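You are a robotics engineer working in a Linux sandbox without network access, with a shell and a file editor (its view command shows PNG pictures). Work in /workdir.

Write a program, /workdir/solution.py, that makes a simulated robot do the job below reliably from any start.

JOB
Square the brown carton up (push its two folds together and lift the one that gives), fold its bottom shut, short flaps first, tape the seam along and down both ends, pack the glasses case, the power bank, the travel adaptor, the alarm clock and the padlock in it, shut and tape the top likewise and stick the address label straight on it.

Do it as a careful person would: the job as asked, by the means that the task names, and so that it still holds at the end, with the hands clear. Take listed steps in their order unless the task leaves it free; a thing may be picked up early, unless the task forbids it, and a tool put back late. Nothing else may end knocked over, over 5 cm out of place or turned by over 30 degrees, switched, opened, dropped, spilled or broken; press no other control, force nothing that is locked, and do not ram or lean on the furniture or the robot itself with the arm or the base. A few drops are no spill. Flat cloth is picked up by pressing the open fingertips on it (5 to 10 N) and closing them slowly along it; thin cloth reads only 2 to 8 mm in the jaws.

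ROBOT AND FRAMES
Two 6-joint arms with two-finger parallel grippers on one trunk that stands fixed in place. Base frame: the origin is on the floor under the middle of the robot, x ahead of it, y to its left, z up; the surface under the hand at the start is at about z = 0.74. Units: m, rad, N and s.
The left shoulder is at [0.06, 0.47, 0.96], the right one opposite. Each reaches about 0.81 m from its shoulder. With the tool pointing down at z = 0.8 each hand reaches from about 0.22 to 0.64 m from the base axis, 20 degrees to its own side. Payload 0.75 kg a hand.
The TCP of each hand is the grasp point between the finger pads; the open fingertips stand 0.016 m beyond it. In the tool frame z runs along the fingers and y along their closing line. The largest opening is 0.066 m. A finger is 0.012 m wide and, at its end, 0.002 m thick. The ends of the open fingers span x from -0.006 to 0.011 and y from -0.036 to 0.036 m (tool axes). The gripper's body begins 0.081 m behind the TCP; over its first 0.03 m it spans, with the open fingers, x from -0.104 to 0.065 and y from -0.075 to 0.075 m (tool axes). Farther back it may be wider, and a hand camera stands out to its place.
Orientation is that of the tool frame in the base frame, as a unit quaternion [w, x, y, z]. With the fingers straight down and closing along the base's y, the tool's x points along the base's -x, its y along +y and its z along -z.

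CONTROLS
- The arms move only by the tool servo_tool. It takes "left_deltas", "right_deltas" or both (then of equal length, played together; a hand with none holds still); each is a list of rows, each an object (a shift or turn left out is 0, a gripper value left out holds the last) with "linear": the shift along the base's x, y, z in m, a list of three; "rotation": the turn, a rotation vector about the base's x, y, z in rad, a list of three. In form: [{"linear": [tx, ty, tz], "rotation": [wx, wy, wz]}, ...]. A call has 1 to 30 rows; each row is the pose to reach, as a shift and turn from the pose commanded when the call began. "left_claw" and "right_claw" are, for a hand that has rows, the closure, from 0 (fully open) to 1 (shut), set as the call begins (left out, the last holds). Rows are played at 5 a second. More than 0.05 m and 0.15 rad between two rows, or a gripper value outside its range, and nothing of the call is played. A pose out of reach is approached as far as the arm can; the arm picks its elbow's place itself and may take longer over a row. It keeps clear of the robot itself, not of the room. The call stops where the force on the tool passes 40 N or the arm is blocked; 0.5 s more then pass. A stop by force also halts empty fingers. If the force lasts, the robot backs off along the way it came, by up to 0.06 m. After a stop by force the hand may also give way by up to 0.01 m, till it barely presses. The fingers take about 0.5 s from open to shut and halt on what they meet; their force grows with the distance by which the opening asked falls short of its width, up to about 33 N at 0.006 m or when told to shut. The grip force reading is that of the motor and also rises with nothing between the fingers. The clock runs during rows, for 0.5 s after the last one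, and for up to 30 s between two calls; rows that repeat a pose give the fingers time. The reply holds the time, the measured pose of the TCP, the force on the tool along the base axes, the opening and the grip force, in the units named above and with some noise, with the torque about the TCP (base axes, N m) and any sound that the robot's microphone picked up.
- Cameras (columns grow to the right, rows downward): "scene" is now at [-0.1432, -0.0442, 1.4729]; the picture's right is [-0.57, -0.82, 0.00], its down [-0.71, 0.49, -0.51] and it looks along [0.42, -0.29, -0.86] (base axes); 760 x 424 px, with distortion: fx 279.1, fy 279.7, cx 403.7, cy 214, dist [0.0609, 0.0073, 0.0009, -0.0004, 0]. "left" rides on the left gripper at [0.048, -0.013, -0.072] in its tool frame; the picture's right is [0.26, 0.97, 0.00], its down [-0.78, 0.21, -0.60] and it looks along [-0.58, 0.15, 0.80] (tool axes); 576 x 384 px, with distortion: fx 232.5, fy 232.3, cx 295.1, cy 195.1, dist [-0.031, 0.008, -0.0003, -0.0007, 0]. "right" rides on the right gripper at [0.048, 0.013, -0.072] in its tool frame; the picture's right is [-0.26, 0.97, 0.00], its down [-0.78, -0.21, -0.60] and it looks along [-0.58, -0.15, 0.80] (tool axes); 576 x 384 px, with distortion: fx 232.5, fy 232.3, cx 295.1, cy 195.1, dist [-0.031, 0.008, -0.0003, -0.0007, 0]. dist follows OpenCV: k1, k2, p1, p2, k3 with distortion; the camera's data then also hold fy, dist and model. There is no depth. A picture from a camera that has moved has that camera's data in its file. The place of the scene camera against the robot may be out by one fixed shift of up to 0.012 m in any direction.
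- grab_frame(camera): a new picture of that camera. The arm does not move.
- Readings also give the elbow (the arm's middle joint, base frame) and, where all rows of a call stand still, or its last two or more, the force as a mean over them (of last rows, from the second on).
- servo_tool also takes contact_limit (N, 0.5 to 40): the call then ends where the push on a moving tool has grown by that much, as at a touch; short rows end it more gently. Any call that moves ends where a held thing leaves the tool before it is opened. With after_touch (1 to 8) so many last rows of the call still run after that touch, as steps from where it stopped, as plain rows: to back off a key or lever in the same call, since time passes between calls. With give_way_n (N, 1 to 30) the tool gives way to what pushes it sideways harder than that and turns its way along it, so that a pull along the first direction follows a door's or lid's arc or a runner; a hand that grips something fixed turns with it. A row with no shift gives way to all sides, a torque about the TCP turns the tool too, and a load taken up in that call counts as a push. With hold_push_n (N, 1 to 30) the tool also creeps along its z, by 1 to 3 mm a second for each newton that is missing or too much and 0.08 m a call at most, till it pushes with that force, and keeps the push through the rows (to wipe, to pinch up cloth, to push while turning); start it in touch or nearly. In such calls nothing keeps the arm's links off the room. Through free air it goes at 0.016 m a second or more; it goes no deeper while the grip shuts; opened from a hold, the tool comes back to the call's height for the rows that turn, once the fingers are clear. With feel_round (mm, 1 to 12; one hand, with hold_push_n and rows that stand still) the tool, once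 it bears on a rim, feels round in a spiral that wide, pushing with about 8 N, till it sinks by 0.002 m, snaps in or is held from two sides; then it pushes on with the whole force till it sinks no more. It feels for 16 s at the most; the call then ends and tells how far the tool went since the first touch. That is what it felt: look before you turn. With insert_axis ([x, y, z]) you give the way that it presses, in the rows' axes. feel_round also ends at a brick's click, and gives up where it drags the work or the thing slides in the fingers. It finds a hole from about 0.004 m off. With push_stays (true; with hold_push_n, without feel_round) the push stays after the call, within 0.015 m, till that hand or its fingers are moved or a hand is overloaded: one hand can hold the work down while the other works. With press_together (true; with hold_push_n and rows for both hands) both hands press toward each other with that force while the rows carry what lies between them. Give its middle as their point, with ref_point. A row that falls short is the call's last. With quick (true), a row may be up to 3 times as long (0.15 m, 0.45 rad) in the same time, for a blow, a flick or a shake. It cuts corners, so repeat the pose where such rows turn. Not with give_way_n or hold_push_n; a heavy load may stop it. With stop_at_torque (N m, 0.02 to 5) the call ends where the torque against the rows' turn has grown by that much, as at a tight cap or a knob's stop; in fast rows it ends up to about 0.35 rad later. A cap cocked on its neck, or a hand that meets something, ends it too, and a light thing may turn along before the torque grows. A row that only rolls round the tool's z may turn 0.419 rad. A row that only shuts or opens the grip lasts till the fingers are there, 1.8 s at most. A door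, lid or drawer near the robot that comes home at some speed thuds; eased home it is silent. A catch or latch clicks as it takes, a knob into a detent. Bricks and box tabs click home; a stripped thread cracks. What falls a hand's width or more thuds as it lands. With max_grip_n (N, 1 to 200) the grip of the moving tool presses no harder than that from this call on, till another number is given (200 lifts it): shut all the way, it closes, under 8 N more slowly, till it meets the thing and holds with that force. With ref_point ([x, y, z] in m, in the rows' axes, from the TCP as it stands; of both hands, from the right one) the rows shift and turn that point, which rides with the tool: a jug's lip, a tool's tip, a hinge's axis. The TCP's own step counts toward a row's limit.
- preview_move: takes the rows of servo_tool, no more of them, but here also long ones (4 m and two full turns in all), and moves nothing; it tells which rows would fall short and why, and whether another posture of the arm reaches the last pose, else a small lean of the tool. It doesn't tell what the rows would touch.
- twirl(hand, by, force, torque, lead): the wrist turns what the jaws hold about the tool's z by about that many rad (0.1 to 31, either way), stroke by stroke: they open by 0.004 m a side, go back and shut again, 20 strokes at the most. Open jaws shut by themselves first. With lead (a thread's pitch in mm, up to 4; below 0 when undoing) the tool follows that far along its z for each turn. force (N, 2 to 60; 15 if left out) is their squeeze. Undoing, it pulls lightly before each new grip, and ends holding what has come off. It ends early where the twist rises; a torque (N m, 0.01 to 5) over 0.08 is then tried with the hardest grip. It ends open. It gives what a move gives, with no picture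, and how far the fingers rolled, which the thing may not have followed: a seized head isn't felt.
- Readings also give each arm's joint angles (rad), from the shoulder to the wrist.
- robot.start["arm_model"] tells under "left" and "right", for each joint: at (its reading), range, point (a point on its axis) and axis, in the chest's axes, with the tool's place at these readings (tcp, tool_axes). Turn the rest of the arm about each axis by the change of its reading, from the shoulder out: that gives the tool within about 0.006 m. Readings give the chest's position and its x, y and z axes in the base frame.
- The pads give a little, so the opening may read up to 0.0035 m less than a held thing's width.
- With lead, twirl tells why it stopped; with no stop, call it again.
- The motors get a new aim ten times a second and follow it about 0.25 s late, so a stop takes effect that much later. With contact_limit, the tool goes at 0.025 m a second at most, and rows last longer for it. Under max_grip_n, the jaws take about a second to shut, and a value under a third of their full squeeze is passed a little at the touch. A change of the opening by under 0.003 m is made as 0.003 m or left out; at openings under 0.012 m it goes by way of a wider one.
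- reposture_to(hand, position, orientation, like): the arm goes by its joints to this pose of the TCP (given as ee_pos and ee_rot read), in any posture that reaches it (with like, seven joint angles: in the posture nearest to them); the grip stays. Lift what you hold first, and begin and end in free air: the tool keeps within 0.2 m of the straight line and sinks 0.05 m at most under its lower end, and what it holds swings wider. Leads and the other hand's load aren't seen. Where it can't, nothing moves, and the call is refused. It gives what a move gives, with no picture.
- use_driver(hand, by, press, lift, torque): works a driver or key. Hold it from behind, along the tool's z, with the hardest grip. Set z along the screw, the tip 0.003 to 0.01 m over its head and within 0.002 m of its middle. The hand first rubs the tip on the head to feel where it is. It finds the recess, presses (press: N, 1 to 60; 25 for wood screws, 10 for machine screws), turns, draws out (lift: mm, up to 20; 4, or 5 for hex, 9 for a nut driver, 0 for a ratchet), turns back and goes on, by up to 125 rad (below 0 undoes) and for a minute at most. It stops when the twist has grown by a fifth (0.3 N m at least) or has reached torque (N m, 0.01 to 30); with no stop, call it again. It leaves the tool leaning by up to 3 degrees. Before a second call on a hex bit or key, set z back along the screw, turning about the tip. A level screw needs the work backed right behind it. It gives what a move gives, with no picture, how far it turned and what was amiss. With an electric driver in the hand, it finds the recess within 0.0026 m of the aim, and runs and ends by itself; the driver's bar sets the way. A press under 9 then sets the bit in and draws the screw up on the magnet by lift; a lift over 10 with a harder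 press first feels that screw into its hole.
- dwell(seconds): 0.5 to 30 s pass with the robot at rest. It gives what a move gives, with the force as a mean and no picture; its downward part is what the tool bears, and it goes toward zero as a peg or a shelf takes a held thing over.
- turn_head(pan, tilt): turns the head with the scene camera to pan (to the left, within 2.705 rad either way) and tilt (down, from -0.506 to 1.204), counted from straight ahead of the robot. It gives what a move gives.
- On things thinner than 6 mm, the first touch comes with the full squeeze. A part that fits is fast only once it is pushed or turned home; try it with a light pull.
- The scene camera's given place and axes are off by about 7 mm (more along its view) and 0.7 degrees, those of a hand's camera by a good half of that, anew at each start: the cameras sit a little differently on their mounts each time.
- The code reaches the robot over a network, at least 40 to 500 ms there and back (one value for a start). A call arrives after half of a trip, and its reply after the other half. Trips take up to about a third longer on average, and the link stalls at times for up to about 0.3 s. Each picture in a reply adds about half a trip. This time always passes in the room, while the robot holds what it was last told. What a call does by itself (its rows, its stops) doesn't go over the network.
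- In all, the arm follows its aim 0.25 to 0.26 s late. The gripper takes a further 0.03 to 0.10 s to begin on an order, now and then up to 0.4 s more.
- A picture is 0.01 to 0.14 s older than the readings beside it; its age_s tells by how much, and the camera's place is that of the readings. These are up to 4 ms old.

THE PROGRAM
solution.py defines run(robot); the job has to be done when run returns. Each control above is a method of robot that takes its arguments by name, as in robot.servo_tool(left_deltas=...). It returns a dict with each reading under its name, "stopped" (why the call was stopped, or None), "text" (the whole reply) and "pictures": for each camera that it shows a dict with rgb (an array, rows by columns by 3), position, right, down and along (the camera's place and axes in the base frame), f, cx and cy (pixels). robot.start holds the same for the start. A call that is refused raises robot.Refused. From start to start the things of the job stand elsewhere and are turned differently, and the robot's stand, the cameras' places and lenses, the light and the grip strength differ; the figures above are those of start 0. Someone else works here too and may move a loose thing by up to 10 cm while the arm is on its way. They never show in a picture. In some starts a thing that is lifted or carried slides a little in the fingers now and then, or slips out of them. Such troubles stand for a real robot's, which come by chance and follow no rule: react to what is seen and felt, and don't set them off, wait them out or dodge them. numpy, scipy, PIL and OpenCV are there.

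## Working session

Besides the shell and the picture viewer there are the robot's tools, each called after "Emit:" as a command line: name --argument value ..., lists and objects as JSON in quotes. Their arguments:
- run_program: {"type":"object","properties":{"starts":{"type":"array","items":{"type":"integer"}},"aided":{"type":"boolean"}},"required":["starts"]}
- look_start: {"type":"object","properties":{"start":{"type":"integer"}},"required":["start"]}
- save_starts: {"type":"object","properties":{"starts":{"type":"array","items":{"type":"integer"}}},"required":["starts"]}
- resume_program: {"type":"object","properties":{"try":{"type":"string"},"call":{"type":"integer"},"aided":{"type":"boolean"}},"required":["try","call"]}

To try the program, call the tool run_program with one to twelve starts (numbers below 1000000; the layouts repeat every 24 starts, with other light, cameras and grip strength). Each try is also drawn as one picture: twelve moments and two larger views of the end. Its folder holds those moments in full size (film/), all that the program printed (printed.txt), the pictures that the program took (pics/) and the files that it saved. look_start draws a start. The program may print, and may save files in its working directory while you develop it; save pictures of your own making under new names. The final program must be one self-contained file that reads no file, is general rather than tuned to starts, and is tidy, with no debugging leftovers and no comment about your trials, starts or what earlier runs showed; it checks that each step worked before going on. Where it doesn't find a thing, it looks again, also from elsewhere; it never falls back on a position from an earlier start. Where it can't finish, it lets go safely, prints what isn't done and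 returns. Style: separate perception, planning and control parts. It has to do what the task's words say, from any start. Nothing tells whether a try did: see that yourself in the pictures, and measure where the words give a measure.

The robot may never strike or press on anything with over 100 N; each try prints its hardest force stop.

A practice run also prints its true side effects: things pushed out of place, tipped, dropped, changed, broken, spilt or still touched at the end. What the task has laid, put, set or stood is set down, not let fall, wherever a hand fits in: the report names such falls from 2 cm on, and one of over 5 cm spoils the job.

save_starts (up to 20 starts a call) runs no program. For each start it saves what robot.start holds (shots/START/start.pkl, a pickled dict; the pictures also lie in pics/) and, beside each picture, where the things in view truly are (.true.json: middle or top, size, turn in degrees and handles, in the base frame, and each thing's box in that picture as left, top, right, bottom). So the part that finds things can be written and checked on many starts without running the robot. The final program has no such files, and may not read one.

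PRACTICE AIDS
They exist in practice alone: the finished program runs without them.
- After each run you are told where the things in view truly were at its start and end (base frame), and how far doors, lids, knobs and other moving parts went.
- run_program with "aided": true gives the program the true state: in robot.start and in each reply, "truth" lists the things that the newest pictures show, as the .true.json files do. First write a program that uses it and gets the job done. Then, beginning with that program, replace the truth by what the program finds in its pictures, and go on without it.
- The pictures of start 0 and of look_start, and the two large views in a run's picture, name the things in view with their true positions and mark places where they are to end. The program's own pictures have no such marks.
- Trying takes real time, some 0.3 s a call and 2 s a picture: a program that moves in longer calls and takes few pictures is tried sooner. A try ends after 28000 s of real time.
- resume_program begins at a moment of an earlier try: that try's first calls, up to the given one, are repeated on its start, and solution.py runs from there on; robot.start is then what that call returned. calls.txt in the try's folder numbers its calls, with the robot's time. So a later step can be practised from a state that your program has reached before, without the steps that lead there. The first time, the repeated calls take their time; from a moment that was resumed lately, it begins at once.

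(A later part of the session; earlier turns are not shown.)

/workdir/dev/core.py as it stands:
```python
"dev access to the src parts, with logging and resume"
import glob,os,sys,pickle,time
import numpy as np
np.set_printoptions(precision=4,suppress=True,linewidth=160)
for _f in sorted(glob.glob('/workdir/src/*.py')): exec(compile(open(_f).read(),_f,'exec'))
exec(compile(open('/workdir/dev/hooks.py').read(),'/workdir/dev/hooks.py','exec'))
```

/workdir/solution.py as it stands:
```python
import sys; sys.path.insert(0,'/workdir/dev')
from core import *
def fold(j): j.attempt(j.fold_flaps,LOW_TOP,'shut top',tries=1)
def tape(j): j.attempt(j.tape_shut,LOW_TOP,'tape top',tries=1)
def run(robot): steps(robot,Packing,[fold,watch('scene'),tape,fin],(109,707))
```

```bash
cd /workdir; cat src/00_*.py src/10_*.py src/25_*.py src/34_*.py; cat dev/hooks.py
```

```text
"""Erect, pack, tape and label a carton with two arms.

Parts, in order: geometry, arm model, perception, planning, control, the job's steps.
Lengths are in m, forces in N; angles are in degrees, except joint angles and rotation vectors (rad).
"""
from collections import namedtuple
from functools import partial
from itertools import product

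import cv2
import numpy as np
from scipy.ndimage import minimum_filter
from scipy.sparse.csgraph import dijkstra
from scipy.spatial import ConvexHull, KDTree
from scipy.spatial.transform import Rotation

SIDES = ('left', 'right')
TABLE_Z = 0.74


class Trouble(Exception):
    """A step did not go as it should."""


# ======================================================================== geometry

X, Y, Z = np.eye(3)
ZERO = np.zeros(3)
rad, deg = np.radians, np.degrees
norm = np.linalg.norm


def vec(*values):
    return np.array(values, float)


def unit(v):
    return v / norm(v)


def sin(angle):
    return np.sin(rad(angle))


def cos(angle):
    return np.cos(rad(angle))


def wrap(angle, period=360):
    return (angle + period / 2) % period - period / 2


def heading(v):
    return deg(np.arctan2(v[1], v[0]))


def spin(rotvec):
    return Rotation.from_rotvec(rotvec).as_matrix()


def turn(axis, angle):
    return spin(axis * rad(angle))


def rotvec_of(R):
    return Rotation.from_matrix(R).as_rotvec()


def tool(head, pitch, roll=0):
    """Tool axes from the fingers' heading and pitch below level; at roll 0 the jaws close level."""
    return turn(Z, head) @ turn(Y, 90 + pitch) @ turn(Z, roll)


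def shifted(pose, by):
    return pose[0] + by, pose[1]


def separation(a, b, length, angle):
    """How far two poses lie apart, counted in this length or this angle (rad), whichever gives more."""
    return max(norm(b[0] - a[0]) / length, norm(rotvec_of(b[1] @ a[1].T)) / angle)


def between(a, b, fractions):
    """Poses at these fractions of the straight way from a to b."""
    turns = spin(np.outer(fractions, rotvec_of(b[1] @ a[1].T)))
    return [(a[0] + f * (b[0] - a[0]), T @ a[1]) for f, T in zip(fractions, turns)]


class Frame:
    """A level frame on the table: W is its first axis, U the one to the left of W."""

    def __init__(self, x, y, yaw):
        self.x, self.y, self.yaw = float(x), float(y), float(yaw)
        self.R = turn(Z, yaw)
        self.W, self.U = self.R[:, 0], self.R[:, 1]
        self.origin, self.numbers = vec(x, y, 0), vec(x, y, yaw)

    def at(self, w, u, z):
        return self.origin + self.R @ vec(w, u, z)

    def world(self, points):
        return self.origin + points @ self.R.T

    def local(self, points):
        return (points - self.origin) @ self.R

    def moved(self, w=0.0, u=0.0, yaw=0.0):
        return Frame(*self.at(w, u, 0)[:2], self.yaw + yaw)

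    def pose(self, local):
        """A pose given in this frame, in the base frame."""
        return self.world(local[0]), self.R @ local[1]

    def relative(self, pose):
        """A pose given in the base frame, in this frame."""
        return self.local(pose[0]), self.R.T @ pose[1]

    def poses(self, local):
        return [self.pose(pose) for pose in local]

    def gap(self, other):
        """Distance and turn to another frame."""
        return norm(self.origin - other.origin), abs(wrap(self.yaw - other.yaw))

    def __repr__(self):
        return f'({self.x:.4f}, {self.y:.4f}, {self.yaw:.1f})'


BASE = Frame(0, 0, 0)


class Block:
    """An upright box that stands in the arms' way."""

    def __init__(self, frame, w, u, z):
        low, high = np.array([w, u, z], float).T
        self.frame, self.centre, self.half = frame, (low + high) / 2, (high - low) / 2

    def distance(self, points):
        d = np.abs(self.frame.local(points) - self.centre) - self.half
        return norm(np.maximum(d, 0), axis=-1) + np.minimum(d.max(-1), 0)


def brick(x, y, z, rounding=0.0):
    """Corner points of a box between these limits, with its edges rounded."""
    low, high = np.array([x, y, z], float).T
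    signs = np.array(list(product((-1, 1), repeat=3)))
    corners = (low + high) / 2 + signs * ((high - low) / 2 - rounding)
    if not rounding:
        return corners
    bulge = np.array([unit(vec(*d)) for d in product((0, 1), repeat=3) if any(d)])
    return (corners[:, None] + rounding * signs[:, None] * bulge).reshape(-1, 3)


def drum(x, y, radius, z):
    return np.array([(x + radius * cos(a), y + radius * sin(a), end) for a in range(0, 360, 15) for end in z])


# ======================================================================== the things

BOARD = 0.0035
INNER_U, INNER_W = 0.25, 0.195                 # the carton's inside, along the seam and across it
HALF_U, HALF_W = (INNER_U + BOARD) / 2, (INNER_W + BOARD) / 2
HALF_HEIGHT, FLAP = 0.0485, 0.099
HIGH_TOP = 0.9363                              # the shut face while the carton stands on its open flaps
LOW_TOP = 0.8398                               # and while it stands on its shut bottom
FLOOR = TABLE_Z + 2 * BOARD
# places (u, depth under the top) that the tape has to cover, from the right end wall over the seam to the left one
SEAM = np.array([(-0.1285, 0.031), (-0.1285, 0.012)] + [(u, 0) for u in np.linspace(-0.116, 0.116, 12)]
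                + [(0.1285, 0.012), (0.1285, 0.031)])

Item = namedtuple('Item', 'length width height rounding')
ITEMS = {'glasses case': Item(0.14, 0.052, 0.034, 0.008), 'power bank': Item(0.092, 0.048, 0.022, 0.005),
         'travel adaptor': Item(0.048, 0.048, 0.038, 0.004), 'alarm clock': Item(0.056, 0.054, 0.025, 0.004),
         'padlock': Item(0.037, 0.038, 0.018, 0.002)}
SHACKLE = 0.027                                # how far it stands out of the padlock's body, along W

GUN_Z = 0.769                                  # the gun's middle plane while it lies on its side
GUN_MASS, GUN_CENTRE = 0.37, vec(0.03, 0, 0)
ROLLER, ROLLER_RADIUS = vec(0.143, -0.048, 0), 0.012
LABEL_Z, LABEL_LENGTH, LABEL_WIDTH = 0.815, 0.13, 0.092


def tube(shear, upper=(0, 0, 0, 0), lower=(0, 0, 0, 0)):
    """The carton's walls and flaps, with the tube's axis along z and the long walls along y.

    shear is the angle of the short walls (90 is square). The flaps' angles (0 is open, 90 shut, None left out)
    come in the order near, left, far, right.
    """
    across = INNER_W * vec(sin(shear), -cos(shear), 0)
    ring = np.array([-INNER_U * Y, INNER_U * Y, INNER_U * Y + 2 * across, 2 * across - INNER_U * Y]) / 2 - across / 2
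    panels = []
    for wall in range(4):
        a, b = ring[wall], ring[(wall + 1) % 4]
        along, half = unit(b - a), norm(b - a) / 2
        out = np.cross(Z, along)
        middle, hinge = (a + b + BOARD * out) / 2, HALF_HEIGHT - BOARD * (wall % 2)
        panels.append(middle + brick((-half, half), (-BOARD / 2, BOARD / 2), (-hinge, hinge)) @ [along, out, Z])
        for end, angle in ((Z, upper[wall]), (-Z, lower[wall])):
            if angle is not None:
                axes = [along, cos(angle) * out + sin(angle) * end, cos(angle) * end - sin(angle) * out]
                flap = brick((0.003 - half, half - 0.003), (-BOARD / 2, BOARD / 2), (0, FLAP))
                panels.append(middle + hinge * end + flap @ axes)
    return panels


def lying_carton(frame, shear):
    """The panels of the tube that lies on a long wall, whose middle is the frame's origin."""
    centre = vec(0, -INNER_W / 2 * cos(shear), TABLE_Z + BOARD + INNER_W / 2 * sin(shear))
    return [frame.world(centre + panel @ [Z, Y, -X]) for panel in tube(shear)]


def standing_carton(frame, top, upper=(0, 0, 0, 0), shear=90):
    """The panels of the carton that stands round the frame's origin, with its upper creases below this top."""
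    lower = (0, 0, 0, 0) if top == HIGH_TOP else (None,) * 4
    return [frame.world(panel + (top - BOARD / 2 - HALF_HEIGHT) * Z) for panel in tube(shear, upper, lower)]


def item_solid(name):
    length, width, height, rounding = ITEMS[name]
    return brick((-length / 2, length / 2), (-width / 2, width / 2), (TABLE_Z, TABLE_Z + height), rounding)


def item_block(name, frame):
    length, width, height, _ = ITEMS[name]
    return Block(frame, (-length / 2, length / 2 + SHACKLE * (name == 'padlock')), (-width / 2, width / 2), (0, TABLE_Z + height))


def gun_solids():
    """The gun's handle and roll. Its x runs from handle to roll, its z along the roll's axis."""
    return [brick((-0.15, -0.025), (-0.028, -0.006), (-0.017, 0.017), 0.005), drum(0.04, 0.011, 0.055, (-0.024, 0.0245))]


def tape_solids():
    """The tape on the gun: the roll, the free span, and the turn round the roller."""
    span = np.array([(x, y + d, z) for x, y in ((0.0872, 0.035), (0.1323, -0.0534)) for d in (0, 0.001) for z in (-0.024, 0.024)])
    return [gun_solids()[1], span, drum(*ROLLER[:2], ROLLER_RADIUS, (-0.024, 0.024))]


def gun_blocks(frame):
    return {'gun': Block(frame, (-0.02, 0.157), (-0.062, 0.066), (0, 0.797)),
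            'gun handle': Block(frame, (-0.152, 0), (-0.03, -0.004), (0, 0.788))}


def label_solid(z):
    return brick((-LABEL_LENGTH / 2, LABEL_LENGTH / 2), (-LABEL_WIDTH / 2, LABEL_WIDTH / 2), (z, z + 0.0005))


def feeder_block(label):
    return Block(label, (-LABEL_LENGTH / 2, 0.08), (-0.06, 0.06), (0, LABEL_Z + 0.002))


# ======================================================================== perception: finding things

# for each item: its colour, one that it shows at least in part, and one that it never shows
ITEM_LOOKS = {'glasses case': (is_purple, is_purple, is_green), 'power bank': (is_navy, is_navy, is_green),
              'travel adaptor': (is_white, is_white, is_green),
              'alarm clock': (either(is_green, is_white, is_pale_green), is_green, is_purple),
              'padlock': (either(is_brass, is_board), is_brass, is_red_or_orange)}


def patches(view, colour, z, area, step=0.003, closing=0.0, opening=0.006):
    """The patches of a colour on the level z, without gaps and strips up to a width; largest first, as points."""
    grid = level_grid(area[:2], area[2:], z, step)
    mask = view.shows(colour, grid).astype(np.uint8)
    for kind, width in ((cv2.MORPH_CLOSE, closing), (cv2.MORPH_OPEN, opening)):
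        mask = cv2.morphologyEx(mask, kind, cv2.getStructuringElement(cv2.MORPH_ELLIPSE, (int(width / step) | 1,) * 2),
                                borderType=cv2.BORDER_CONSTANT, borderValue=0)
    _, labels, stats, _ = cv2.connectedComponentsWithStats(mask, connectivity=4)
    return [grid[labels == 1 + i] for i in np.argsort(-stats[1:, cv2.CC_STAT_AREA])[:30]]


def rectangle(points):
    """The least rectangle round some points: a frame with W along its longer side, its length and its width."""
    centre, (a, b), angle = cv2.minAreaRect(points[:, :2].astype(np.float32))
    return Frame(*centre, angle + 90 * (b > a)), max(a, b), min(a, b)


def find_table(view):
    """The table's edges: least and most x, least and most y, and its turn."""
    parts = patches(view, is_table, TABLE_Z, (0.1, 1.4, -1.4, 0.8), 0.005)
    points = np.concatenate([part for part in parts if len(part) > 0.15 * len(parts[0])])
    low, high = np.percentile(points, (0.3, 99.7), axis=0)
    return vec(low[0], high[0], low[1], high[1], 0)


def find_flat_carton(view, table):
    """The frame of the flat carton, or None."""
    area = table[0] + 0.012, 0.8, table[2] + 0.02, table[3] - 0.02
    for points in patches(view, is_board, TABLE_Z + 0.01, area, 0.004, 0.02, 0.16)[:2]:
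        middle = rectangle(points)[0]
        guess = Frame(middle.x, middle.y, wrap(middle.yaw - 90, 180)).moved(u=INNER_W / 2)
        frame, share = place([view], lying_carton(BASE, 2), guess, is_board, (0.03, 0.03, 8), reaches=(12, 8, 4, 2))
        if share > 0.4:
            return frame
    return None


def place(views, solids, guess, colour, spread=(0.02, 0.02, 20), **options):
    """Fit solids that stand in a frame; gives the frame and the share of their contour that agrees."""
    values, share = fit(views, lambda v: [Frame(*v).world(solid) for solid in solids], (guess.x, guess.y, guess.yaw),
                        spread, colour, **options)
    return Frame(*values), share


def pixels_for(view, length, point):
    return length * view.focal[0] / norm(point - view.position)


def find_item(view, name, area, step=0.003):
    """The frame of an item within this area of the table, or None."""
    item, (colour, telltale, rival) = ITEMS[name], ITEM_LOOKS[name]
    grid = level_grid(area[:2], area[2:], TABLE_Z + 0.6 * item.height, step)
    own, telling, rivalling = (view.shows(c, grid).astype(np.float32) for c in (colour, telltale, rival))
    extent = step * (int(item.length / 2 / step) + 8.5)
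    window = level_grid((step / 2 - extent, extent), (step / 2 - extent, extent), 0, step)
    best = 0.3, None
    for yaw in range(0, 180 if item.length > 1.5 * item.width else 90, 10):
        beyond = (np.abs(Frame(0, 0, yaw).local(window)[..., :2]) - (item.length / 2, item.width / 2)).max(-1)
        inner, ring = beyond < 0, (beyond > 0.003) & (beyond < 0.012)
        score = (cv2.filter2D(own, -1, inner / inner.sum() - ring / ring.sum())
                 + np.minimum(3 * cv2.filter2D(telling - 3 * rivalling, -1, inner / inner.sum()) - 0.5, 0))
        if score.max() > best[0]:
            best = score.max(), Frame(*grid.reshape(-1, 3)[score.argmax(), :2], yaw)
    if best[1] is None:
        return None
    guess = toward_shackle(view, best[1]) if name == 'padlock' else best[1]
    reach = max(pixels_for(view, 0.007, guess.at(0, 0, TABLE_Z)), 3)
    return place([view], [item_solid(name)], guess, colour, (0.005, 0.005, 8), reaches=(reach, 0.7 * reach, 3, 2))[0]


def toward_shackle(view, body):
    """The padlock's frame, turned so that W points to the steel beside its body."""
    shackle = level_grid((0.027, 0.043), (-0.012, 0.013), TABLE_Z + 0.01, 0.003).reshape(-1, 3)
    frames = [body.moved(yaw=yaw) for yaw in range(0, 360, 5)]
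    r, b, light = view.colours(view.project(np.array([frame.world(shackle) for frame in frames])))
    steel = np.where((r > 0.3) | (r < 0) | (np.abs(b + 0.15) > 0.25) | (light < -1.1), 0, r - b).mean(1)
    return frames[np.argmax(sum(np.roll(steel, shift) for shift in range(-2, 3)))]


def find_gun(view, area):
    """The frame of the tape gun that lies on its side, or None."""
    found, colour = [(None, 0.33)], either(is_red_or_orange, is_tape)
    for points in patches(view, is_red_or_orange, GUN_Z + 0.01, area, closing=0.03)[:2]:
        centre = points.mean(0)
        axis = np.linalg.svd(points - centre, full_matrices=False)[2][0]
        for way in (axis, -axis):
            guess = Frame(*centre[:2], heading(way) - 10).moved(w=-0.005)
            reach = max(pixels_for(view, 0.015, centre), 8)
            found.append(place([view], [solid + GUN_Z * Z for solid in gun_solids()], guess, colour,
                               reaches=(reach, reach / 2, 3, 2)))
    return max(found, key=lambda result: result[1])[0]


def find_roller(view, roller, axes):
    """Where the roller of the held gun is, given about where it should be and the gun's axes; or None."""
    def shape(values):
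        return [roller + values[:3] + (solid - ROLLER) @ (axes @ spin(values[3:])).T for solid in tape_solids()]

    values, share = fit([view], shape, np.zeros(6), (0.008,) * 3 + (0.02, 0.05, 0.02), is_tape, reaches=(8, 6, 4, 3, 2))
    return roller + values[:3] if share > 0.3 else None


def find_seam(view, frame, top):
    """The frame of the shut carton, set onto the dark line between its long flaps and its right edge; or None."""
    frames = [frame.moved(w, 0, yaw) for w in np.arange(-0.02, 0.02, 0.001) for yaw in np.arange(-4, 4.1, 0.4)]
    strip = level_grid((-0.006, 0.007), (-0.115, 0.04), top, 0.006)
    light = view.colours(view.project(np.array([f.world(strip) for f in frames])))[2]
    darkness = np.clip(np.minimum(light[:, 0], light[:, 2]) - light[:, 1], -0.05, 0.3).mean(1)
    if darkness.max() < 0.04:
        return None
    seam = frames[darkness.argmax()]
    face = brick((-HALF_W, HALF_W), (-HALF_U, HALF_U), (top - BOARD, top))
    return seam.moved(u=fit([view], lambda v: [seam.moved(u=v[0]).world(face)], [0], [0.01], is_board, (6, 3, 2))[0][0])


def shows_tape(view, frame, top, number, turned=0):
    """Whether a place of the seam is yellower than the board beside it; the tall carton may be turned over by an angle."""
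    u, depth = SEAM[number]
    w, middle = np.arange(-0.08, 0.081, 0.004), (TABLE_Z + top) / 2 * Z
    points = middle + (np.outer(w, X) + (0, u, top - depth) - middle) @ turn(Y, turned)
    r, b, light = view.colours(view.project(frame.world(points)))
    seen = either(is_board, is_tape)(r, b, light)
    strip, beside = (r - b)[seen & (np.abs(w) < 0.015)], (r - b)[seen & (np.abs(w) > 0.035)]
    return len(strip) > 1 and len(beside) > 1 and np.median(strip) - np.median(beside) > 0.22


def find_label(view, z, area):
    """The frame of the label on the level z, with W along it and away from the robot; or None."""
    found, paper = [(None, 0.4)], either(is_white, is_green)
    for points in patches(view, paper, z, area, closing=0.012)[:4]:
        guess, length, width = rectangle(points)
        if 0.7 < length / LABEL_LENGTH < 1.3 and 0.7 < width / LABEL_WIDTH < 1.3:
            found.append(place([view], [label_solid(z)], Frame(guess.x, guess.y, wrap(guess.yaw, 180)), paper,
                               cover=is_purple))
    return max(found, key=lambda result: result[1])[0]


def find_card(view, table, label):
    """A block round the card that stands at the back of the table, or None."""
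    feeder = label.world(brick((-0.08, 0.09), (-0.07, 0.07), (TABLE_Z, LABEL_Z + 0.01)))
    for points in patches(view, is_white, TABLE_Z, (0.6, 1.0, table[2] + 0.1, table[3] - 0.1), closing=0.02)[:1]:
        points = points[np.isinf(entry_depth(feeder, view.position, points - view.position))]
        if len(points) > 1000:
            corners = points[ConvexHull(points[:, :2]).vertices]
            edges = np.roll(corners, -1, 0) - corners
            foot = np.argmax(-edges[:, 1] - np.abs(edges[:, 0]))
            frame = Frame(*corners[foot, :2], heading(edges[foot]) + 90)
            w, u, _ = frame.local(points).T
            return Block(frame, (-0.005, 0.15), (u[w < 0.04].min() - 0.01, u[w < 0.04].max() + 0.01), (0, 1.02))
    return None


import os,sys,glob,pickle,time
class Dev: n=0; truth={}; clock=0; quiet=False; job=None
_call=Rig.call
def _logged(s,control,**a):
    Dev.n+=1; r=_call(s,control,**a); Dev.clock=r.get('clock',Dev.clock)
    for t in r.get('truth',[]): Dev.truth[t['name']]=dict(t,n=Dev.n)
    if control in('servo_tool','reposture_to'):
        for k in SIDES:
            if k+'_deltas' in a or a.get('hand')==k:
                h=s.arms[k]; p,R=h.pose; dp,dR=h.aim
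                print(f"[{Dev.n} t={Dev.clock:.0f}] {k[0]} p={p.round(3)} e={((p-dp)*1000).round().astype(int)} re={deg(rotvec_of(R@dR.T)).round().astype(int)} f={np.round(r[k+'_wrist_force']).astype(int)} op={h.opening}")
    for l in r['text'].split('\n'):
        if l.startswith(('heard','stopped')) or 'leant' in l: print('   >>',Dev.n,l[:150])
    if control=='grab_frame':
        c=a['camera']; os.makedirs('my',exist_ok=True); p=r['pictures'][c]; name=f'my/{Dev.n:03d}_{c}'; cv2.imwrite(name+'.png',p['rgb'][:,:,::-1])
        pickle.dump({'pic':{k:v for k,v in p.items() if k!='rgb'},'truth':r.get('truth'),'arms':{k:dict(s.arms[k].__dict__) for k in SIDES},'scene_error':s.scene_error},open(name+'.pkl','wb'))
    return r
Rig.call=_logged
def save(rig):
    os.makedirs('st',exist_ok=True); rb=rig.robot; rig.robot=None
    pickle.dump((Dev.job or rig,Dev.n,Dev.truth),open(f'st/{Dev.n}.pk','wb')); rig.robot=rb
def _saving(f):
    def g(s,*a,**k):
        try: return f(s,*a,**k)
        finally: save(s)
    return g
for _n in('play','reposture','wait'): setattr(Rig,_n,_saving(getattr(Rig,_n)))
def flaps(*only):
    out=[]; o2=[]
    for n,t in Dev.truth.items():
        if t['n']!=Dev.n: continue
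        if 'now' in t:
            if abs(t['now'])>0.5: out.append(f"{n.replace('brown carton ','').replace(' flap','').replace(' wall','').replace(' bottom','B').replace(' top','T')}={t['now']:g}")
        elif n=='brown carton' or any(o in n for o in only) or ('tape' in n and 'gun' not in n): o2.append(f"{n.split()[-1]} {t.get('centre',t.get('top'))} yaw {t.get('yaw')} tilt {t.get('tilt')}")
    print('    T',' '.join(sorted(out)),'|','; '.join(o2))
def see(rig,c='scene',*only):
    rig.call('grab_frame',camera=c); flaps(*only); save(rig)
def begin(robot,state=None):
    sys.stdout=open('log.txt','w',buffering=1); rig=Rig(robot)
    if state:
        f=glob.glob(f"/workdir/runs/{state[0]:03d}_*{state[2] if len(state)>2 else str()}/st/{state[1]}.pk*")[0]; d=pickle.load(open(f,'rb'))
        if f.endswith('pk'):
            o,Dev.n,Dev.truth=d; getattr(o,'rig',o).robot=robot; return o
        Dev.n,Dev.truth=d['n'],d['truth']
        for k,h in rig.arms.items(): e=d[k]; h.offsets=e['off']; h.commanded=e['cp'],e['cR']; h.posture=e['dq']; h.direction=e['dir']; h.reading=e['q']; h.read_position=e['rp']; h.opening=e['open']
        rig.right.mount=np.r_[rad([-0.41,-0.37,0.13]),0.0047,0.0001,-0.0033]; rig.left.mount=np.r_[rad([-0.14,-0.25,0.33]),0,-0.0003,0.0044]
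    return rig
def errs(j):
    o=[]
    for k,f in j.bench.places.items():
        t=Dev.truth.get({'label':'address label','carton':'brown carton left wall','gun':'tape gun'}.get(k,k))
        if t and f and k!='carton':
            c=f.moved(w=0.0135*(k=='padlock')); o.append(f"{k.split()[-1][:4]} {((c.origin-t['centre'])[:2]*1000).round().astype(int)} {wrap(f.yaw-t['yaw'],90):.0f}")
    print('ERR',Dev.n,'; '.join(o))
_solve=Calibration.solve
def _s(s):
    r=_solve(s); print('CAL share',round(r,2)); return r
Calibration.solve=_s
_plan_move=plan_move
def plan_move(name,*a):
    c=_plan_move(name,*a); print('MOVE',name,c.side,c.hold,c.spot); return c
def ctruth():
    T=Dev.truth; o={}
    for k,t in T.items():
        if 'now' in t and t['n']>=Dev.n-1: o[k.replace('brown carton ','').replace(' flap','').replace(' wall','').replace(' bottom','B').replace(' top','T')]=t['now']
    t=T.get('brown carton'); s=f"{t['centre']} yaw {t['yaw']+90:.1f} tilt {t.get('tilt')}" if t and t['n']>=Dev.n-1 else ''
    return s+' '+' '.join(f'{k}={v:g}' for k,v in o.items() if abs(v)>0.5)
_fc=Bench.fit_carton
def _fit(s,*a,**k):
    r=_fc(s,*a,**k); print('FIT',Dev.n,r[0],np.round(r[1],1),round(r[2],2),'| T',ctruth()); return r
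Bench.fit_carton=_fit
def steps(robot,cls,todo,state=None):
    import traceback
    j=begin(robot,state)
    if state: j.__class__=cls
    else: j=cls(robot)
    Dev.job=j
    try:
        for s in todo:
            print('STEP',getattr(s,'__name__',s),Dev.n); save(j.rig)
            if isinstance(s,str): j.attempt(getattr(j,s))
            else: s(j)
        print('DONE',Dev.n); save(j.rig)
    except Exception: print('FAILED',Dev.n,''.join(traceback.format_exc().splitlines(True)[-12:]))
Dev.watch=None
def _watching(f):
    def g(s,*a,**k):
        r=f(s,*a,**k)
        if Dev.watch:
            for c in Dev.watch: s.call('grab_frame',camera=c)
            print('  T',ctruth())
        return r
    return g
Rig.move=_watching(Rig.move); Rig.wait=_watching(Rig.wait)
def watch(*c):
    def f(j): Dev.watch=c
    return f
def fin(j): Dev.watch=None; j.withdraw(); j.rig.call('grab_frame',camera='scene'); print('  T',ctruth())

def gtruth(j):
    T=Dev.truth; t=T.get('red tape gun'); b=T.get('brown carton inside') 
    if not t or t['n']!=Dev.n or not j.rig.right.taken: return ''
    p,R=j.rig.right.pose; G=R@gun_in_hand(GUN_DROOP).T
    c=vec(*t['centre']); a=unit(c-vec(*t['handles'][0])); Gt=spin(np.cross(unit(G@vec(0.0939,0.0179,0)),a))@G; rt=c+Gt@ROLLER
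    F=Frame(*b['top'][:2],wrap(b['yaw']+90,180)) if b and b['n']==Dev.n else j.carton
    return f"roller {(F.local(rt)*1000).round()} box {F} z {b['top'][2] if b else 0} {'' if b and b['n']==Dev.n else 'old'}"
_w2=Rig.move
def _mv(s,*a,**k):
    r=_w2(s,*a,**k)
    if Dev.watch and Dev.job.rig.right.taken and Dev.job.rig.right.taken[0]=='gun': print('  G',gtruth(Dev.job))
    return r
Rig.move=_mv
```

```bash
cd /workdir; cat tmp/t7.py; cat dev/sum
```

```text
6-- Gun lies on side (roller axis vertical), tip away from robot; roller at tip, blade behind it on gun's +y (left) side; tape runs roll(+y side)->roller(-y side)->round tip->blade.
7:- Card: label goes on top, long side along seam?, beside/overlapping the tape.
8-- dev/lib.py = Bot helper (saves st/N.pkl per call for resume), dev/view.py RUN cols scale [c:x0,y0,x1,y1] [filters] -> tmp/v.png
9-- Hand error = mostly constant joint offsets (start14/38: right deg [-1.35,-0.2,0.2,4.5,-0.5,-0.1], left [0,0.1,-0.4,-0.34,0.6,-2.55]) + cam mount (0.4deg,4mm); fit by carton outline gives 0.4px (dev/calib0,1.py).
10-- Servo: q_meas-q_cmd = sag (j2 3 mrad/Nm, j3 8.5mrad, wrists ~14mrad/Nm) - friction*sign(motion) (j1 2, j2 6+1.3G, j3 8, wrists 4 mrad). ~1 N/mm in z.
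11-- Flat carton: rel. to front wall centre: left fold +0.124, right fold -0.315, slot -0.0675, half depth 0.146, top z 0.7535
12-- After any stop "the commanded pose is now the measured one". Waist joint soft: ~0.35 N/mm sideways. 'blocked' stop at ~6-8cm lag.
13-- resume_program(try='007_start14', call=N) + begin(robot,(7,N)) works; dev/log prints last log.txt
--
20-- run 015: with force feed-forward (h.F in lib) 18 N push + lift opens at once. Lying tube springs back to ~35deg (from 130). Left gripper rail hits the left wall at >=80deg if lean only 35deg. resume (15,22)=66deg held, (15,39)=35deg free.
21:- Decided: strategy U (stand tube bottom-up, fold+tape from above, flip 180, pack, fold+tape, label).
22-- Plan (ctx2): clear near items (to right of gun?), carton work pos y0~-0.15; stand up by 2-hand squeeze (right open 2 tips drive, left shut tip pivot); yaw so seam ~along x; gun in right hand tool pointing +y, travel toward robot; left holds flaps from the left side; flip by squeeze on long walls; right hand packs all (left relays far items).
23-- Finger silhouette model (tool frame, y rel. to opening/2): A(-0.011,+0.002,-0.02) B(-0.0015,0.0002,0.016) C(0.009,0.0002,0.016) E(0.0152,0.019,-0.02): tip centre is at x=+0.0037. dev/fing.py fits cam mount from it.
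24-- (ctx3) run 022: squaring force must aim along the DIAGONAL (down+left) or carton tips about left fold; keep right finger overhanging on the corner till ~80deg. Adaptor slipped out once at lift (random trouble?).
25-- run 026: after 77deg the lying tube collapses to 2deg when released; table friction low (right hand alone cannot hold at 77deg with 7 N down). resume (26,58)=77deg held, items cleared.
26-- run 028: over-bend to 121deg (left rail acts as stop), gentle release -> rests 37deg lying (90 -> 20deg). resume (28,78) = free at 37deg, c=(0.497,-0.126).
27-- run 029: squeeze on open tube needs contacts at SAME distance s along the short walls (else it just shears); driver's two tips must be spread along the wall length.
--
import sys; sys.path.insert(0,'/workdir/dev')
from fake import *
import core
LL=pickle.load(open('/workdir/tmp/layouts.pk','rb'))
for n in map(int,sys.argv[1:]):
    L=LL[n]; lab=L['label']; blocks=ROBOT_BODY+[feeder_block(lab),L['card'],*gun_blocks(L['gun']).values()]
    o=[]
    for lane in (-0.047,):
        core.LABEL_SPOT=Frame(lane,0,-90); st=LabellingStage(lab); site=choose_site(st,L['table'],blocks,Frame(0.41,-0.24,34))
        parts=[float(best_postures(s,site.world(p),site.R@a)[0]) for s,p,a in st.motions]
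        o.append('%s %5.2f %s'%(site,st.rate(site.numbers[None],L['table'],blocks,-9)[0],np.round(parts,2)))
    print('%2d %3d %5.2f'%(n,st.skew,best_postures('left', *stacked(filled_in(lab.poses(peeling(st.skew)))))[0]),' | '.join(o),flush=True)
#!/bin/bash
# dev/sum RUN [regex]
for d in /workdir/runs/$1*; do echo "== $(basename $d)"; grep -vE '^\[|^    [a-z~^]|^ *[~^]' $d/log.txt | grep -E "${2:-.}" | cut -c1-${3:-200}; done
```

```bash
cd /workdir; ls runs/088*/ ; cat runs/088*/solution.py 2>/dev/null | head -60; cat runs/088*/log.txt | cut -c1-220 | head -60; cat src/46_*.py
```

```text
calls.txt
film
film.png
log.txt
my
pics
printed.txt
solution.py
st
import sys; sys.path.insert(0,'/workdir/dev')
from core import *
def run(robot):
    r=begin(robot,(87,314)); L,R=r.left,r.right
    lab=Frame(0.442,-0.202,27); top=0.9365; r.blocks['carton']=Block(Frame(0.412,-0.276,40),(-.102,.102),(-.13,.13),(0,0.938))
    def H(u,z,pitch): return tip_at(lab.at(0,u,top+z),lab.tool(-90,pitch,90))
    def P(u,z): return tip_at(lab.at(0,u,top+z),lab.tool(90,45,0))
    r.travel('right',P(-0.05,0.04),then=[P(0,0)],claw=0.3)
    r.move(right=P(-0.02,0.003),speed=0.05); R.push=-Z*6; r.move(right=P(-0.02,0.001),speed=0.01); see(r,'right','label')
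    r.move(right=P(0.005,0.001),speed=0.02); see(r,'right','label'); R.push=-Z*10
    r.grip('left',0.88,5); r.hold()
    p=L.aim
    for u,z in ((0.01,0),(0.02,0),(0.03,0.0),(0.045,0.003),(0.07,0.02)):
        r.move(left=shifted(p,lab.U*u+Z*z),speed=0.02); see(r,'right','label')
    see(r,'scene','label')
[315 t=470] r p=[ 0.468 -0.254  0.991] e=[-1  0  1] re=[0 0 0] f=[-11  -2  -1] op=0.0459
[316 t=472] r p=[ 0.455 -0.227  0.955] e=[0 1 1] re=[0 0 0] f=[0 0 4] op=0.0459
[317 t=473] r p=[ 0.456 -0.226  0.954] e=[1 1 3] re=[ 1  0 -1] f=[-2 -1 11] op=0.0459
    T backB=90.1 frontB=90.1 frontT=1.2 left=90 leftB=89.8 | carton [0.335, -0.34, 0.886] yaw -50.0 tilt 90; label [0.443, -0.202, 0.95] yaw -152.0 tilt 0
[319 t=476] r p=[ 0.452 -0.219  0.954] e=[  8 -14   3] re=[ 0  0 -2] f=[12 -1  6] op=0.0459
    T backB=90.1 frontB=90.1 frontT=1.2 left=90 leftB=89.8 | carton [0.335, -0.34, 0.886] yaw -50.0 tilt 90; label [0.443, -0.202, 0.951] yaw -152.0 tilt 0
[321 t=478] l p=[ 0.404 -0.158  0.958] e=[ 0 -1  5] re=[0 0 0] f=[-7 15 -1] op=0.0087
[322 t=480] l p=[ 0.404 -0.158  0.958] e=[ 0 -1  5] re=[0 0 0] f=[-7 13 -1] op=0.0087
[322 t=480] r p=[ 0.45  -0.216  0.954] e=[  6 -10   3] re=[ 0  0 -2] f=[12 -1 10] op=0.0456
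[323 t=481] l p=[ 0.398 -0.149  0.951] e=[-1 -1 -2] re=[0 0 0] f=[ 12 -24  -1] op=0.0087
    T backB=90.1 backT=0.9 frontB=90.1 left=90 leftB=89.8 | carton [0.335, -0.338, 0.886] yaw -49.0 tilt 90; label [0.44, -0.196, 0.943] yaw -152.0 tilt 0
[325 t=483] l p=[ 0.393 -0.14   0.952] e=[-2 -1 -1] re=[0 0 0] f=[ 12 -22  -1] op=0.0087
    T backB=90.1 backT=0.9 frontB=90 left=90 leftB=89.8 | carton [0.335, -0.338, 0.886] yaw -50.0 tilt 90; label [0.44, -0.195, 0.94] yaw -152.0 tilt 0
[327 t=485] l p=[ 0.388 -0.131  0.951] e=[-2 -1 -2] re=[0 0 0] f=[ 10 -20   0] op=0.0087
    T backB=90.1 backT=0.9 frontB=90 left=90 leftB=89.8 | carton [0.335, -0.338, 0.887] yaw -50.0 tilt 90; label [0.44, -0.195, 0.937] yaw -152.0 tilt 0
[329 t=487] l p=[ 0.382 -0.118  0.955] e=[-2 -1 -1] re=[0 0 0] f=[ 10 -18  -1] op=0.0087
    T backB=90.1 backT=0.9 frontB=90 frontT=0.6 left=90 leftB=89.8 | carton [0.335, -0.338, 0.887] yaw -50.0 tilt 90; label [0.44, -0.195, 0.937] yaw -152.0 tilt 0
[331 t=490] l p=[ 0.371 -0.096  0.973] e=[-1 -2 -1] re=[0 0 0] f=[  9 -17  -2] op=0.0087
    T backB=90.1 backT=0.8 frontB=90 frontT=0.6 left=90 leftB=89.8 | carton [0.335, -0.338, 0.887] yaw -50.0 tilt 90; label [0.439, -0.195, 0.937] yaw -152.0 tilt 0
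    T backB=90.1 backT=0.8 frontB=90 frontT=0.6 left=90 leftB=89.8 | carton [0.335, -0.338, 0.887] yaw -50.0 tilt 90; label [0.439, -0.195, 0.937] yaw -152.0 tilt 0
# ======================================================================== planning: moving items about

SPOTS = np.array(list(product(np.arange(0.24, 0.63, 0.02), np.arange(-1.04, 0.46, 0.02), range(0, 360, 30))))
Carry = namedtuple('Carry', 'merit side hold spot')


def holds(name, for_packing=False):
    """The ways to hold an item, as (yaw, pitch, lean), the plainest first."""
    yaws = (0, 180) if ITEMS[name].length > 1.5 * ITEMS[name].width or name == 'padlock' else (0, 90, 180, 270)
    if for_packing:
        return [(yaw, 90, 0) for yaw in yaws if name != 'padlock' or yaw == 180]
    return sorted(product(yaws, (90, 75, 60, 45, 105, 120), (0, -12, 12)), key=awkwardness)


def awkwardness(hold):
    return abs(hold[1] - 90) / 200 + abs(hold[2]) / 50


def holding_stage(side, name, hold):
    block = item_block(name, BASE)
    body = slab(*np.c_[block.centre - block.half, block.centre + block.half][:2], TABLE_Z + 0.01, 0.05)
    return Stage([(side, [grasping(*hold, 0.07), grasping(*hold)])], body, body[:, :2])


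def rate_holds(side, name, options, spots, table, blocks):
    """For each spot, the rating of the best of these holds."""
    return np.max([holding_stage(side, name, hold).rate(spots, table, blocks, 0) for hold in options], 0)


def rate_hold_here(side, name, hold, frame, fixed, loose):
    """How well an item can be taken where it lies; the fingers may brush the loose things beside it."""
    p, R = stacked(frame.poses([grasping(*hold, 0.07), grasping(*hold, 0.03), grasping(*hold)]))
    room, path = best_postures(side, p, R)
    brush = clearance(side, path, hand_balls(ITEMS[name].width + 0.01), loose + fixed).min()
    return min(room / 0.15, clearance(side, path, hand_balls(), fixed).min() / 0.005, 1) + min(brush, 0.003) / 0.015 - 0.2


def out_of_the_way(name, spots, swept):
    """Which spots keep an item clear of the balls that the work sweeps through."""
    item = ITEMS[name]
    low = swept[swept[:, 2] - swept[:, 3] < TABLE_Z + item.height + 0.015]
    body = holding_stage('left', name, holds(name)[0]).body
    points = np.c_[spots[:, :2], np.zeros(len(spots))][:, None] + body @ about(2, rad(spots[:, 2])).swapaxes(1, 2)
    distance, nearest = KDTree(low[:, :2]).query(points[..., :2])
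    return (distance - low[nearest, 3]).min(1) > 0.015


def plan_carry(name, frame, worth, table, fixed, loose):
    """The best way to bring an item to one of SPOTS, whose worth is given for each hand; None if there is none."""
    best = Carry(0, None, None, None)
    for side, values in worth.items():
        spots, values = SPOTS[values > 0], values[values > 0]
        here = [(rate_hold_here(side, name, hold, frame, fixed, loose), hold) for hold in holds(name)]
        here = sorted((entry for entry in here if entry[0] > -0.3), key=lambda entry: awkwardness(entry[1]) - entry[0])
        for rating, hold in here[:10] if len(spots) else ():
            there = holding_stage(side, name, hold).rate(spots, table, fixed + loose, 0.3)
            way = norm(spots[:, :2] - frame.numbers[:2], axis=1) + np.abs(wrap(spots[:, 2] - frame.yaw)) / 1000
            merit = np.where(there > 0.3, values + rating + np.minimum(there, 1) - awkwardness(hold) - way, 0)
            if merit.max() > best.merit:
                best = Carry(merit.max(), side, hold, Frame(*spots[merit.argmax()]))
    return best if best.side else None


def plan_move(name, frame, wanted, table, fixed, loose):
    """A carry to a spot that is wanted, or else to one from which the other hand can go on."""
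    carry = plan_carry(name, frame, dict.fromkeys(SIDES, wanted), table, fixed, loose)
    if carry is None:
        plain = [hold for hold in holds(name) if hold[1] in (90, 60) and not hold[2]]
        worth = {side: 3.0 * (rate_holds(other, name, plain, SPOTS, table, fixed + loose) > 0.7)
                 for side, other in (SIDES, SIDES[::-1])}
        carry = plan_carry(name, frame, worth, table, fixed, loose)
    if carry is None:
        raise Trouble(f'there is no way to move the {name}')
    return carry


# ======================================================================== planning: where to look from

JOINT_WEIGHTS = vec(1, 2, 2, 1, 1, 0.4)


def viewing_postures(view, target, facing, distances, blocks):
    """Postures in which the hand camera that took this view sees a point of a surface that faces this way."""
    p0, R0 = forward(view.side, view.reading)
    eye, ray = R0.T @ (view.told[0] - p0), R0.T @ view.told[1] @ unit(vec(0, -0.15, 1))
    limits = np.c_[(-180, 5, -180, distances[0]), (180, 100, 180, distances[1])]
    head, pitch, roll, distance = np.random.default_rng(1).uniform(*limits.T, (6000, 4)).T
    R = about(2, rad(head)) @ about(1, rad(90 + pitch)) @ about(2, rad(roll))
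    p = target - (R @ ray) * distance[:, None] - R @ eye
    keep = (p[:, 2] > 0.89) & (p[:, 2] < 1.1) & (p[:, 0] > 0.25) & (R @ ray @ facing < -0.55)
    q = inverse(view.side, p[keep], R[keep]).reshape(-1, 6)
    q = q[(slack(q[:, None]) > 0.2) & (clearance(view.side, q, hand_balls(), blocks) > 0.04)]
    if not len(q):
        raise Trouble(f'the {view.side} camera gets no good view')
    return q[np.argsort(norm((q - view.reading) * JOINT_WEIGHTS, axis=1))]


def calibration_postures(view, target, blocks, count=7):
    """A tour of postures, as different as may be, from which a hand camera sees a point on the table."""
    q = viewing_postures(view, target, Z, (0.2, 0.42), blocks)
    chosen = [0]
    while len(chosen) < count:
        chosen.append(norm((q[:, None] - q[chosen]) * JOINT_WEIGHTS, axis=-1).min(1).argmax())
    tour = [view.reading]
    while chosen:
        tour.append(q[chosen.pop(np.abs(q[chosen] - tour[-1]).sum(1).argmin())])
    return tour[1:]
```

```bash
cd /workdir; cat src/20_*.py src/40_*.py
```

```text
# ======================================================================== arm model

SHOULDER = {'left': vec(0.06, 0.47, 0.96), 'right': vec(0.06, -0.47, 0.96)}
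JOINT_SIGN = {'left': vec(-1, 1, 1, -1, 1, -1), 'right': vec(1, 1, 1, 1, 1, 1)}
JOINT_LOW = vec(-3.0543, -1.8151, 0.0349, -3.0543, -1.8326, -3.0543)
JOINT_HIGH = vec(3.0543, 1.2217, 3.1067, 3.0543, 2.1991, 3.0543)
ELBOW_BENT = 0.72                      # a straighter elbow misreads forces
UPPER_ARM, FOREARM, HAND = vec(0.0596, 0, 0.3), 0.3, 0.1997
FINGERTIP = vec(0.0037, 0, 0.016)
MAX_OPENING = 0.066
SAG = vec(0.011, 0.003, 0.0026, 0.013, 0.013, 0.03)          # rad per N m of the arm's own weight
GIVE = vec(0.011, 0.0038, 0.0044, 0.013, 0.013, 0.096)       # rad per N m of any other load


def about(axis, angle):
    """Rotation matrices about the y (1) or z (2) axis for an array of angles."""
    R = np.zeros(np.shape(angle) + (3, 3))
    i, j = (axis + 1) % 3, (axis + 2) % 3
    R[..., axis, axis] = 1
    R[..., i, i] = R[..., j, j] = np.cos(angle)
    R[..., j, i] = np.sin(angle)
    R[..., i, j] = -R[..., j, i]
    return R


def chain(side, q):
    """Elbow, wrist, TCP and the six links' axes; q may hold many postures."""
    q = q * JOINT_SIGN[side]
    axes = [about(2, q[..., 0])]
    for joint, axis in enumerate((1, 1, 2, 1, 2), 1):
        axes.append(axes[-1] @ about(axis, q[..., joint]))
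    elbow = SHOULDER[side] + axes[1] @ UPPER_ARM
    wrist = elbow + axes[2][..., 2] * FOREARM
    return elbow, wrist, wrist + axes[5][..., 2] * HAND, axes


def forward(side, q):
    _, _, tcp, axes = chain(side, q)
    return tcp, axes[5]


def stacked(poses):
    return np.array([p for p, _ in poses]), np.array([R for _, R in poses])


def inverse(side, p, R):
    """Both wrist postures for poses of any shape, as (..., 2, 6); out of reach the elbow comes out straight."""
    w = p - R[..., 2] * HAND - SHOULDER[side]
    upper, crook = norm(UPPER_ARM), np.arctan2(UPPER_ARM[0], UPPER_ARM[2])
    bend = np.arccos(np.clip(((w * w).sum(-1) - upper ** 2 - FOREARM ** 2) / (2 * upper * FOREARM), -1, 1))
    waist = np.arctan2(w[..., 1], w[..., 0])
    lift = (np.arctan2(np.hypot(w[..., 0], w[..., 1]), w[..., 2]) - crook
            - np.arctan2(FOREARM * np.sin(bend), upper + FOREARM * np.cos(bend)))
    M = (about(2, waist) @ about(1, lift + bend + crook)).swapaxes(-1, -2) @ R
    both = [np.stack([waist, lift, bend + crook, np.arctan2(s * M[..., 1, 2], s * M[..., 0, 2]),
                      s * np.arccos(np.clip(M[..., 2, 2], -1, 1)), np.arctan2(s * M[..., 2, 1], -s * M[..., 2, 0])], -1)
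            for s in (1, -1)]
    return np.stack(both, -2) * JOINT_SIGN[side]


def follow(pairs, q):
    """From pairs of postures (..., steps, 2, 6), those that follow on q without a jump."""
    path = []
    for pair in np.moveaxis(pairs, -3, 0):
        first, second = pair[..., 0, :], pair[..., 1, :]
        q = np.where(np.abs(first - q).sum(-1, keepdims=True) < np.abs(second - q).sum(-1, keepdims=True), first, second)
        path.append(q)
    return np.stack(path, -2)


def slack(path):
    """How far runs of postures (..., steps, 6) keep from the joints' ends, a straight elbow and a wrist flip (rad)."""
    room = np.minimum(np.minimum(path - JOINT_LOW, JOINT_HIGH - path).min(-1), path[..., 2] - ELBOW_BENT).min(-1)
    return np.minimum(room, 1.6 - 2 * np.abs(np.diff(path, axis=-2)).max((-1, -2), initial=0))


def joint_torques(side, q, loads):
    """Torques from loads given as (point, force, number of joints that bear it)."""
    elbow, wrist, _, axes = chain(side, q)
    directions = np.array([R[:, a] for R, a in zip(axes, (2, 1, 1, 2, 1, 2))]) * JOINT_SIGN[side][:, None]
    pivots = np.array([SHOULDER[side], SHOULDER[side], elbow, wrist, wrist, wrist])
    torques = np.zeros(6)
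    for point, force, n in loads:
        torques[:n] += (np.cross(point - pivots[:n], force) * directions[:n]).sum(1)
    return torques


def own_weight(side, q):
    elbow, wrist, _, axes = chain(side, q)
    masses = ((0.8, 0.3 * SHOULDER[side] + 0.7 * elbow, 2), (0.32, 0.65 * elbow + 0.35 * wrist, 3),
              (0.41, 0.17 * elbow + 0.83 * wrist, 4), (0.115, wrist + axes[5][:, 2] * 0.047, 5),
              (0.55, wrist + axes[5] @ vec(-0.012, 0, 0.1), 6))
    return joint_torques(side, q, [(point, -9.81 * mass * Z, n) for mass, point, n in masses])


def tip_at(point, R, tip=FINGERTIP):
    """The pose that puts the middle of the fingertips at a point."""
    return point - R @ tip, R


def hand_balls(opening=MAX_OPENING):
    """Balls (x, y, z, radius) in the tool frame that fill the gripper; the first eight are the fingers."""
    fingers = [(x, s * (opening / 2 + y), z, r) for x, y, z, r in
               ((0.004, 0.001, 0.011, 0.005), (0.003, 0.005, -0.004, 0.008),
                (0.002, 0.011, -0.024, 0.014), (0.0, 0.011, -0.05, 0.022)) for s in (1, -1)]
    rail = [(0, y, -0.093, 0.02) for y in (-0.058, -0.03, 0, 0.03, 0.058)]
    cameras = [(-0.082, 0, -0.105, 0.028), (-0.045, 0, -0.12, 0.02), (0.05, 0.01, -0.085, 0.017),
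               (0.05, -0.01, -0.085, 0.017)]
    motors = [(0, 0, -0.13, 0.035), (0, 0, -0.165, 0.035), (0, 0, -0.2, 0.038)]
    return np.array(fingers + rail + cameras + motors)


def arm_balls(side, q, hand):
    """Centres (..., balls, 3) and radii of the balls that fill a whole arm."""
    elbow, wrist, tcp, axes = chain(side, q)
    links = [elbow + f * (wrist - elbow) for f in (0, 0.2, 0.4, 0.6, 0.8)]
    links += [elbow + f * (SHOULDER[side] - elbow) for f in (0.2, 0.4)]
    centres = np.concatenate([tcp[..., None, :] + hand[:, :3] @ axes[5].swapaxes(-1, -2), np.stack(links, -2)], -2)
    return centres, np.r_[hand[:, 3], [0.04] * len(links)]


# ======================================================================== planning

JOINT_REACH = vec(0.5, 0.5, 0.4, 0.15, 0.2, 0.1)      # about how far the hand goes per rad of each joint
ROBOT_BODY = [Block(BASE, (-0.5, 0.18), (-0.59, 0.59), (0, 0.835))] + [
    Block(Frame(0.06, y, 0), (-0.07, 0.06), (-0.06, 0.06), (0, 1.0)) for y in (0.47, -0.47)]


def clearance(side, q, hand, blocks, other=None):
    """Least distance of the arm from the blocks and from the other arm's balls, for each posture."""
    centres, radii = arm_balls(side, q, hand)
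    gaps = np.min([block.distance(centres) for block in blocks], 0) - radii
    if other is not None:
        apart = norm(centres[..., None, :] - other[0], axis=-1) - other[1]
        gaps = np.minimum(gaps, apart.min(-1) - radii)
    return gaps.min(-1)


def filled_in(poses, step=0.03, angle=0.12):
    """The straight ways between poses, cut into short steps."""
    dense = [poses[0]]
    for a, b in zip(poses, poses[1:]):
        n = int(separation(a, b, step, angle)) + 1
        dense += between(a, b, np.arange(1, n + 1) / n)
    return dense


def best_postures(side, p, R, now=None):
    """For motions given as poses (..., steps), the slack and the postures with the better of the two wrist postures."""
    pairs = inverse(side, p, R)
    paths = follow(pairs[..., None, :, :, :], pairs[..., 0, :, :])
    room = slack(paths)
    merit = room if now is None else np.minimum(room, 0.15) - 0.002 * np.abs(paths[..., 0, :] - now).sum(-1)
    first = merit[..., 0] > merit[..., 1]
    return np.where(first, room[..., 0], room[..., 1]), np.where(first[..., None, None], paths[..., 0, :, :], paths[..., 1, :, :])


def plan_route(start, goal, gap, margin):
    """Postures from start to goal whose joining lines keep gap(postures) above the margin."""
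    ends = np.array([start, goal])
    gaps_at_ends = gap(ends)

    def free(q):
        away = norm((q[:, None] - ends) * JOINT_REACH, axis=-1)
        return gap(q) > np.minimum(margin, (gaps_at_ends - 0.002 + 0.2 * away).min(1))

    def line_is_free(a, b):
        n = int(norm((b - a) * JOINT_REACH) / 0.012) + 2
        return free(a + np.linspace(0, 1, n)[:, None] * (b - a)).all()

    if line_is_free(start, goal):
        return ends
    random = np.random.default_rng(0)
    nodes, tested = ends, {(0, 1): False}
    for spread in (0.12, 0.25, 0.4, 0.6, 0.9):
        along = np.clip(random.uniform(-0.4, 1.4, (90, 1)), 0, 1)
        noise = random.normal(size=(90, 6)) * vec(0.6, 1, 1, 0.7, 1, 0.5) - vec(0, 0.8, 0, 0, 0, 0)
        new = np.clip(start + along * (goal - start) + spread * noise, JOINT_LOW + 0.1, JOINT_HIGH - 0.1)
        new = new[new[:, 2] > ELBOW_BENT]
        nodes = np.r_[nodes, new[free(new)]]
        cost = norm((nodes[:, None] - nodes) * JOINT_REACH, axis=-1) + 0.05
        for (i, j), is_free in tested.items():
            if not is_free:
                cost[i, j] = cost[j, i] = np.inf
        for _ in range(250):
            length, previous = dijkstra(cost, indices=1, return_predecessors=True)
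            if not np.isfinite(length[0]):
                break
            route = [0]
            while route[-1] != 1:
                route.append(previous[route[-1]])
            for i, j in zip(route, route[1:]):
                edge = min(i, j), max(i, j)
                if edge not in tested:
                    tested[edge] = line_is_free(nodes[i], nodes[j])
                if not tested[edge]:
                    cost[i, j] = cost[j, i] = np.inf
                    break
            else:
                return nodes[route]
    raise Trouble('the arm finds no free way')
```

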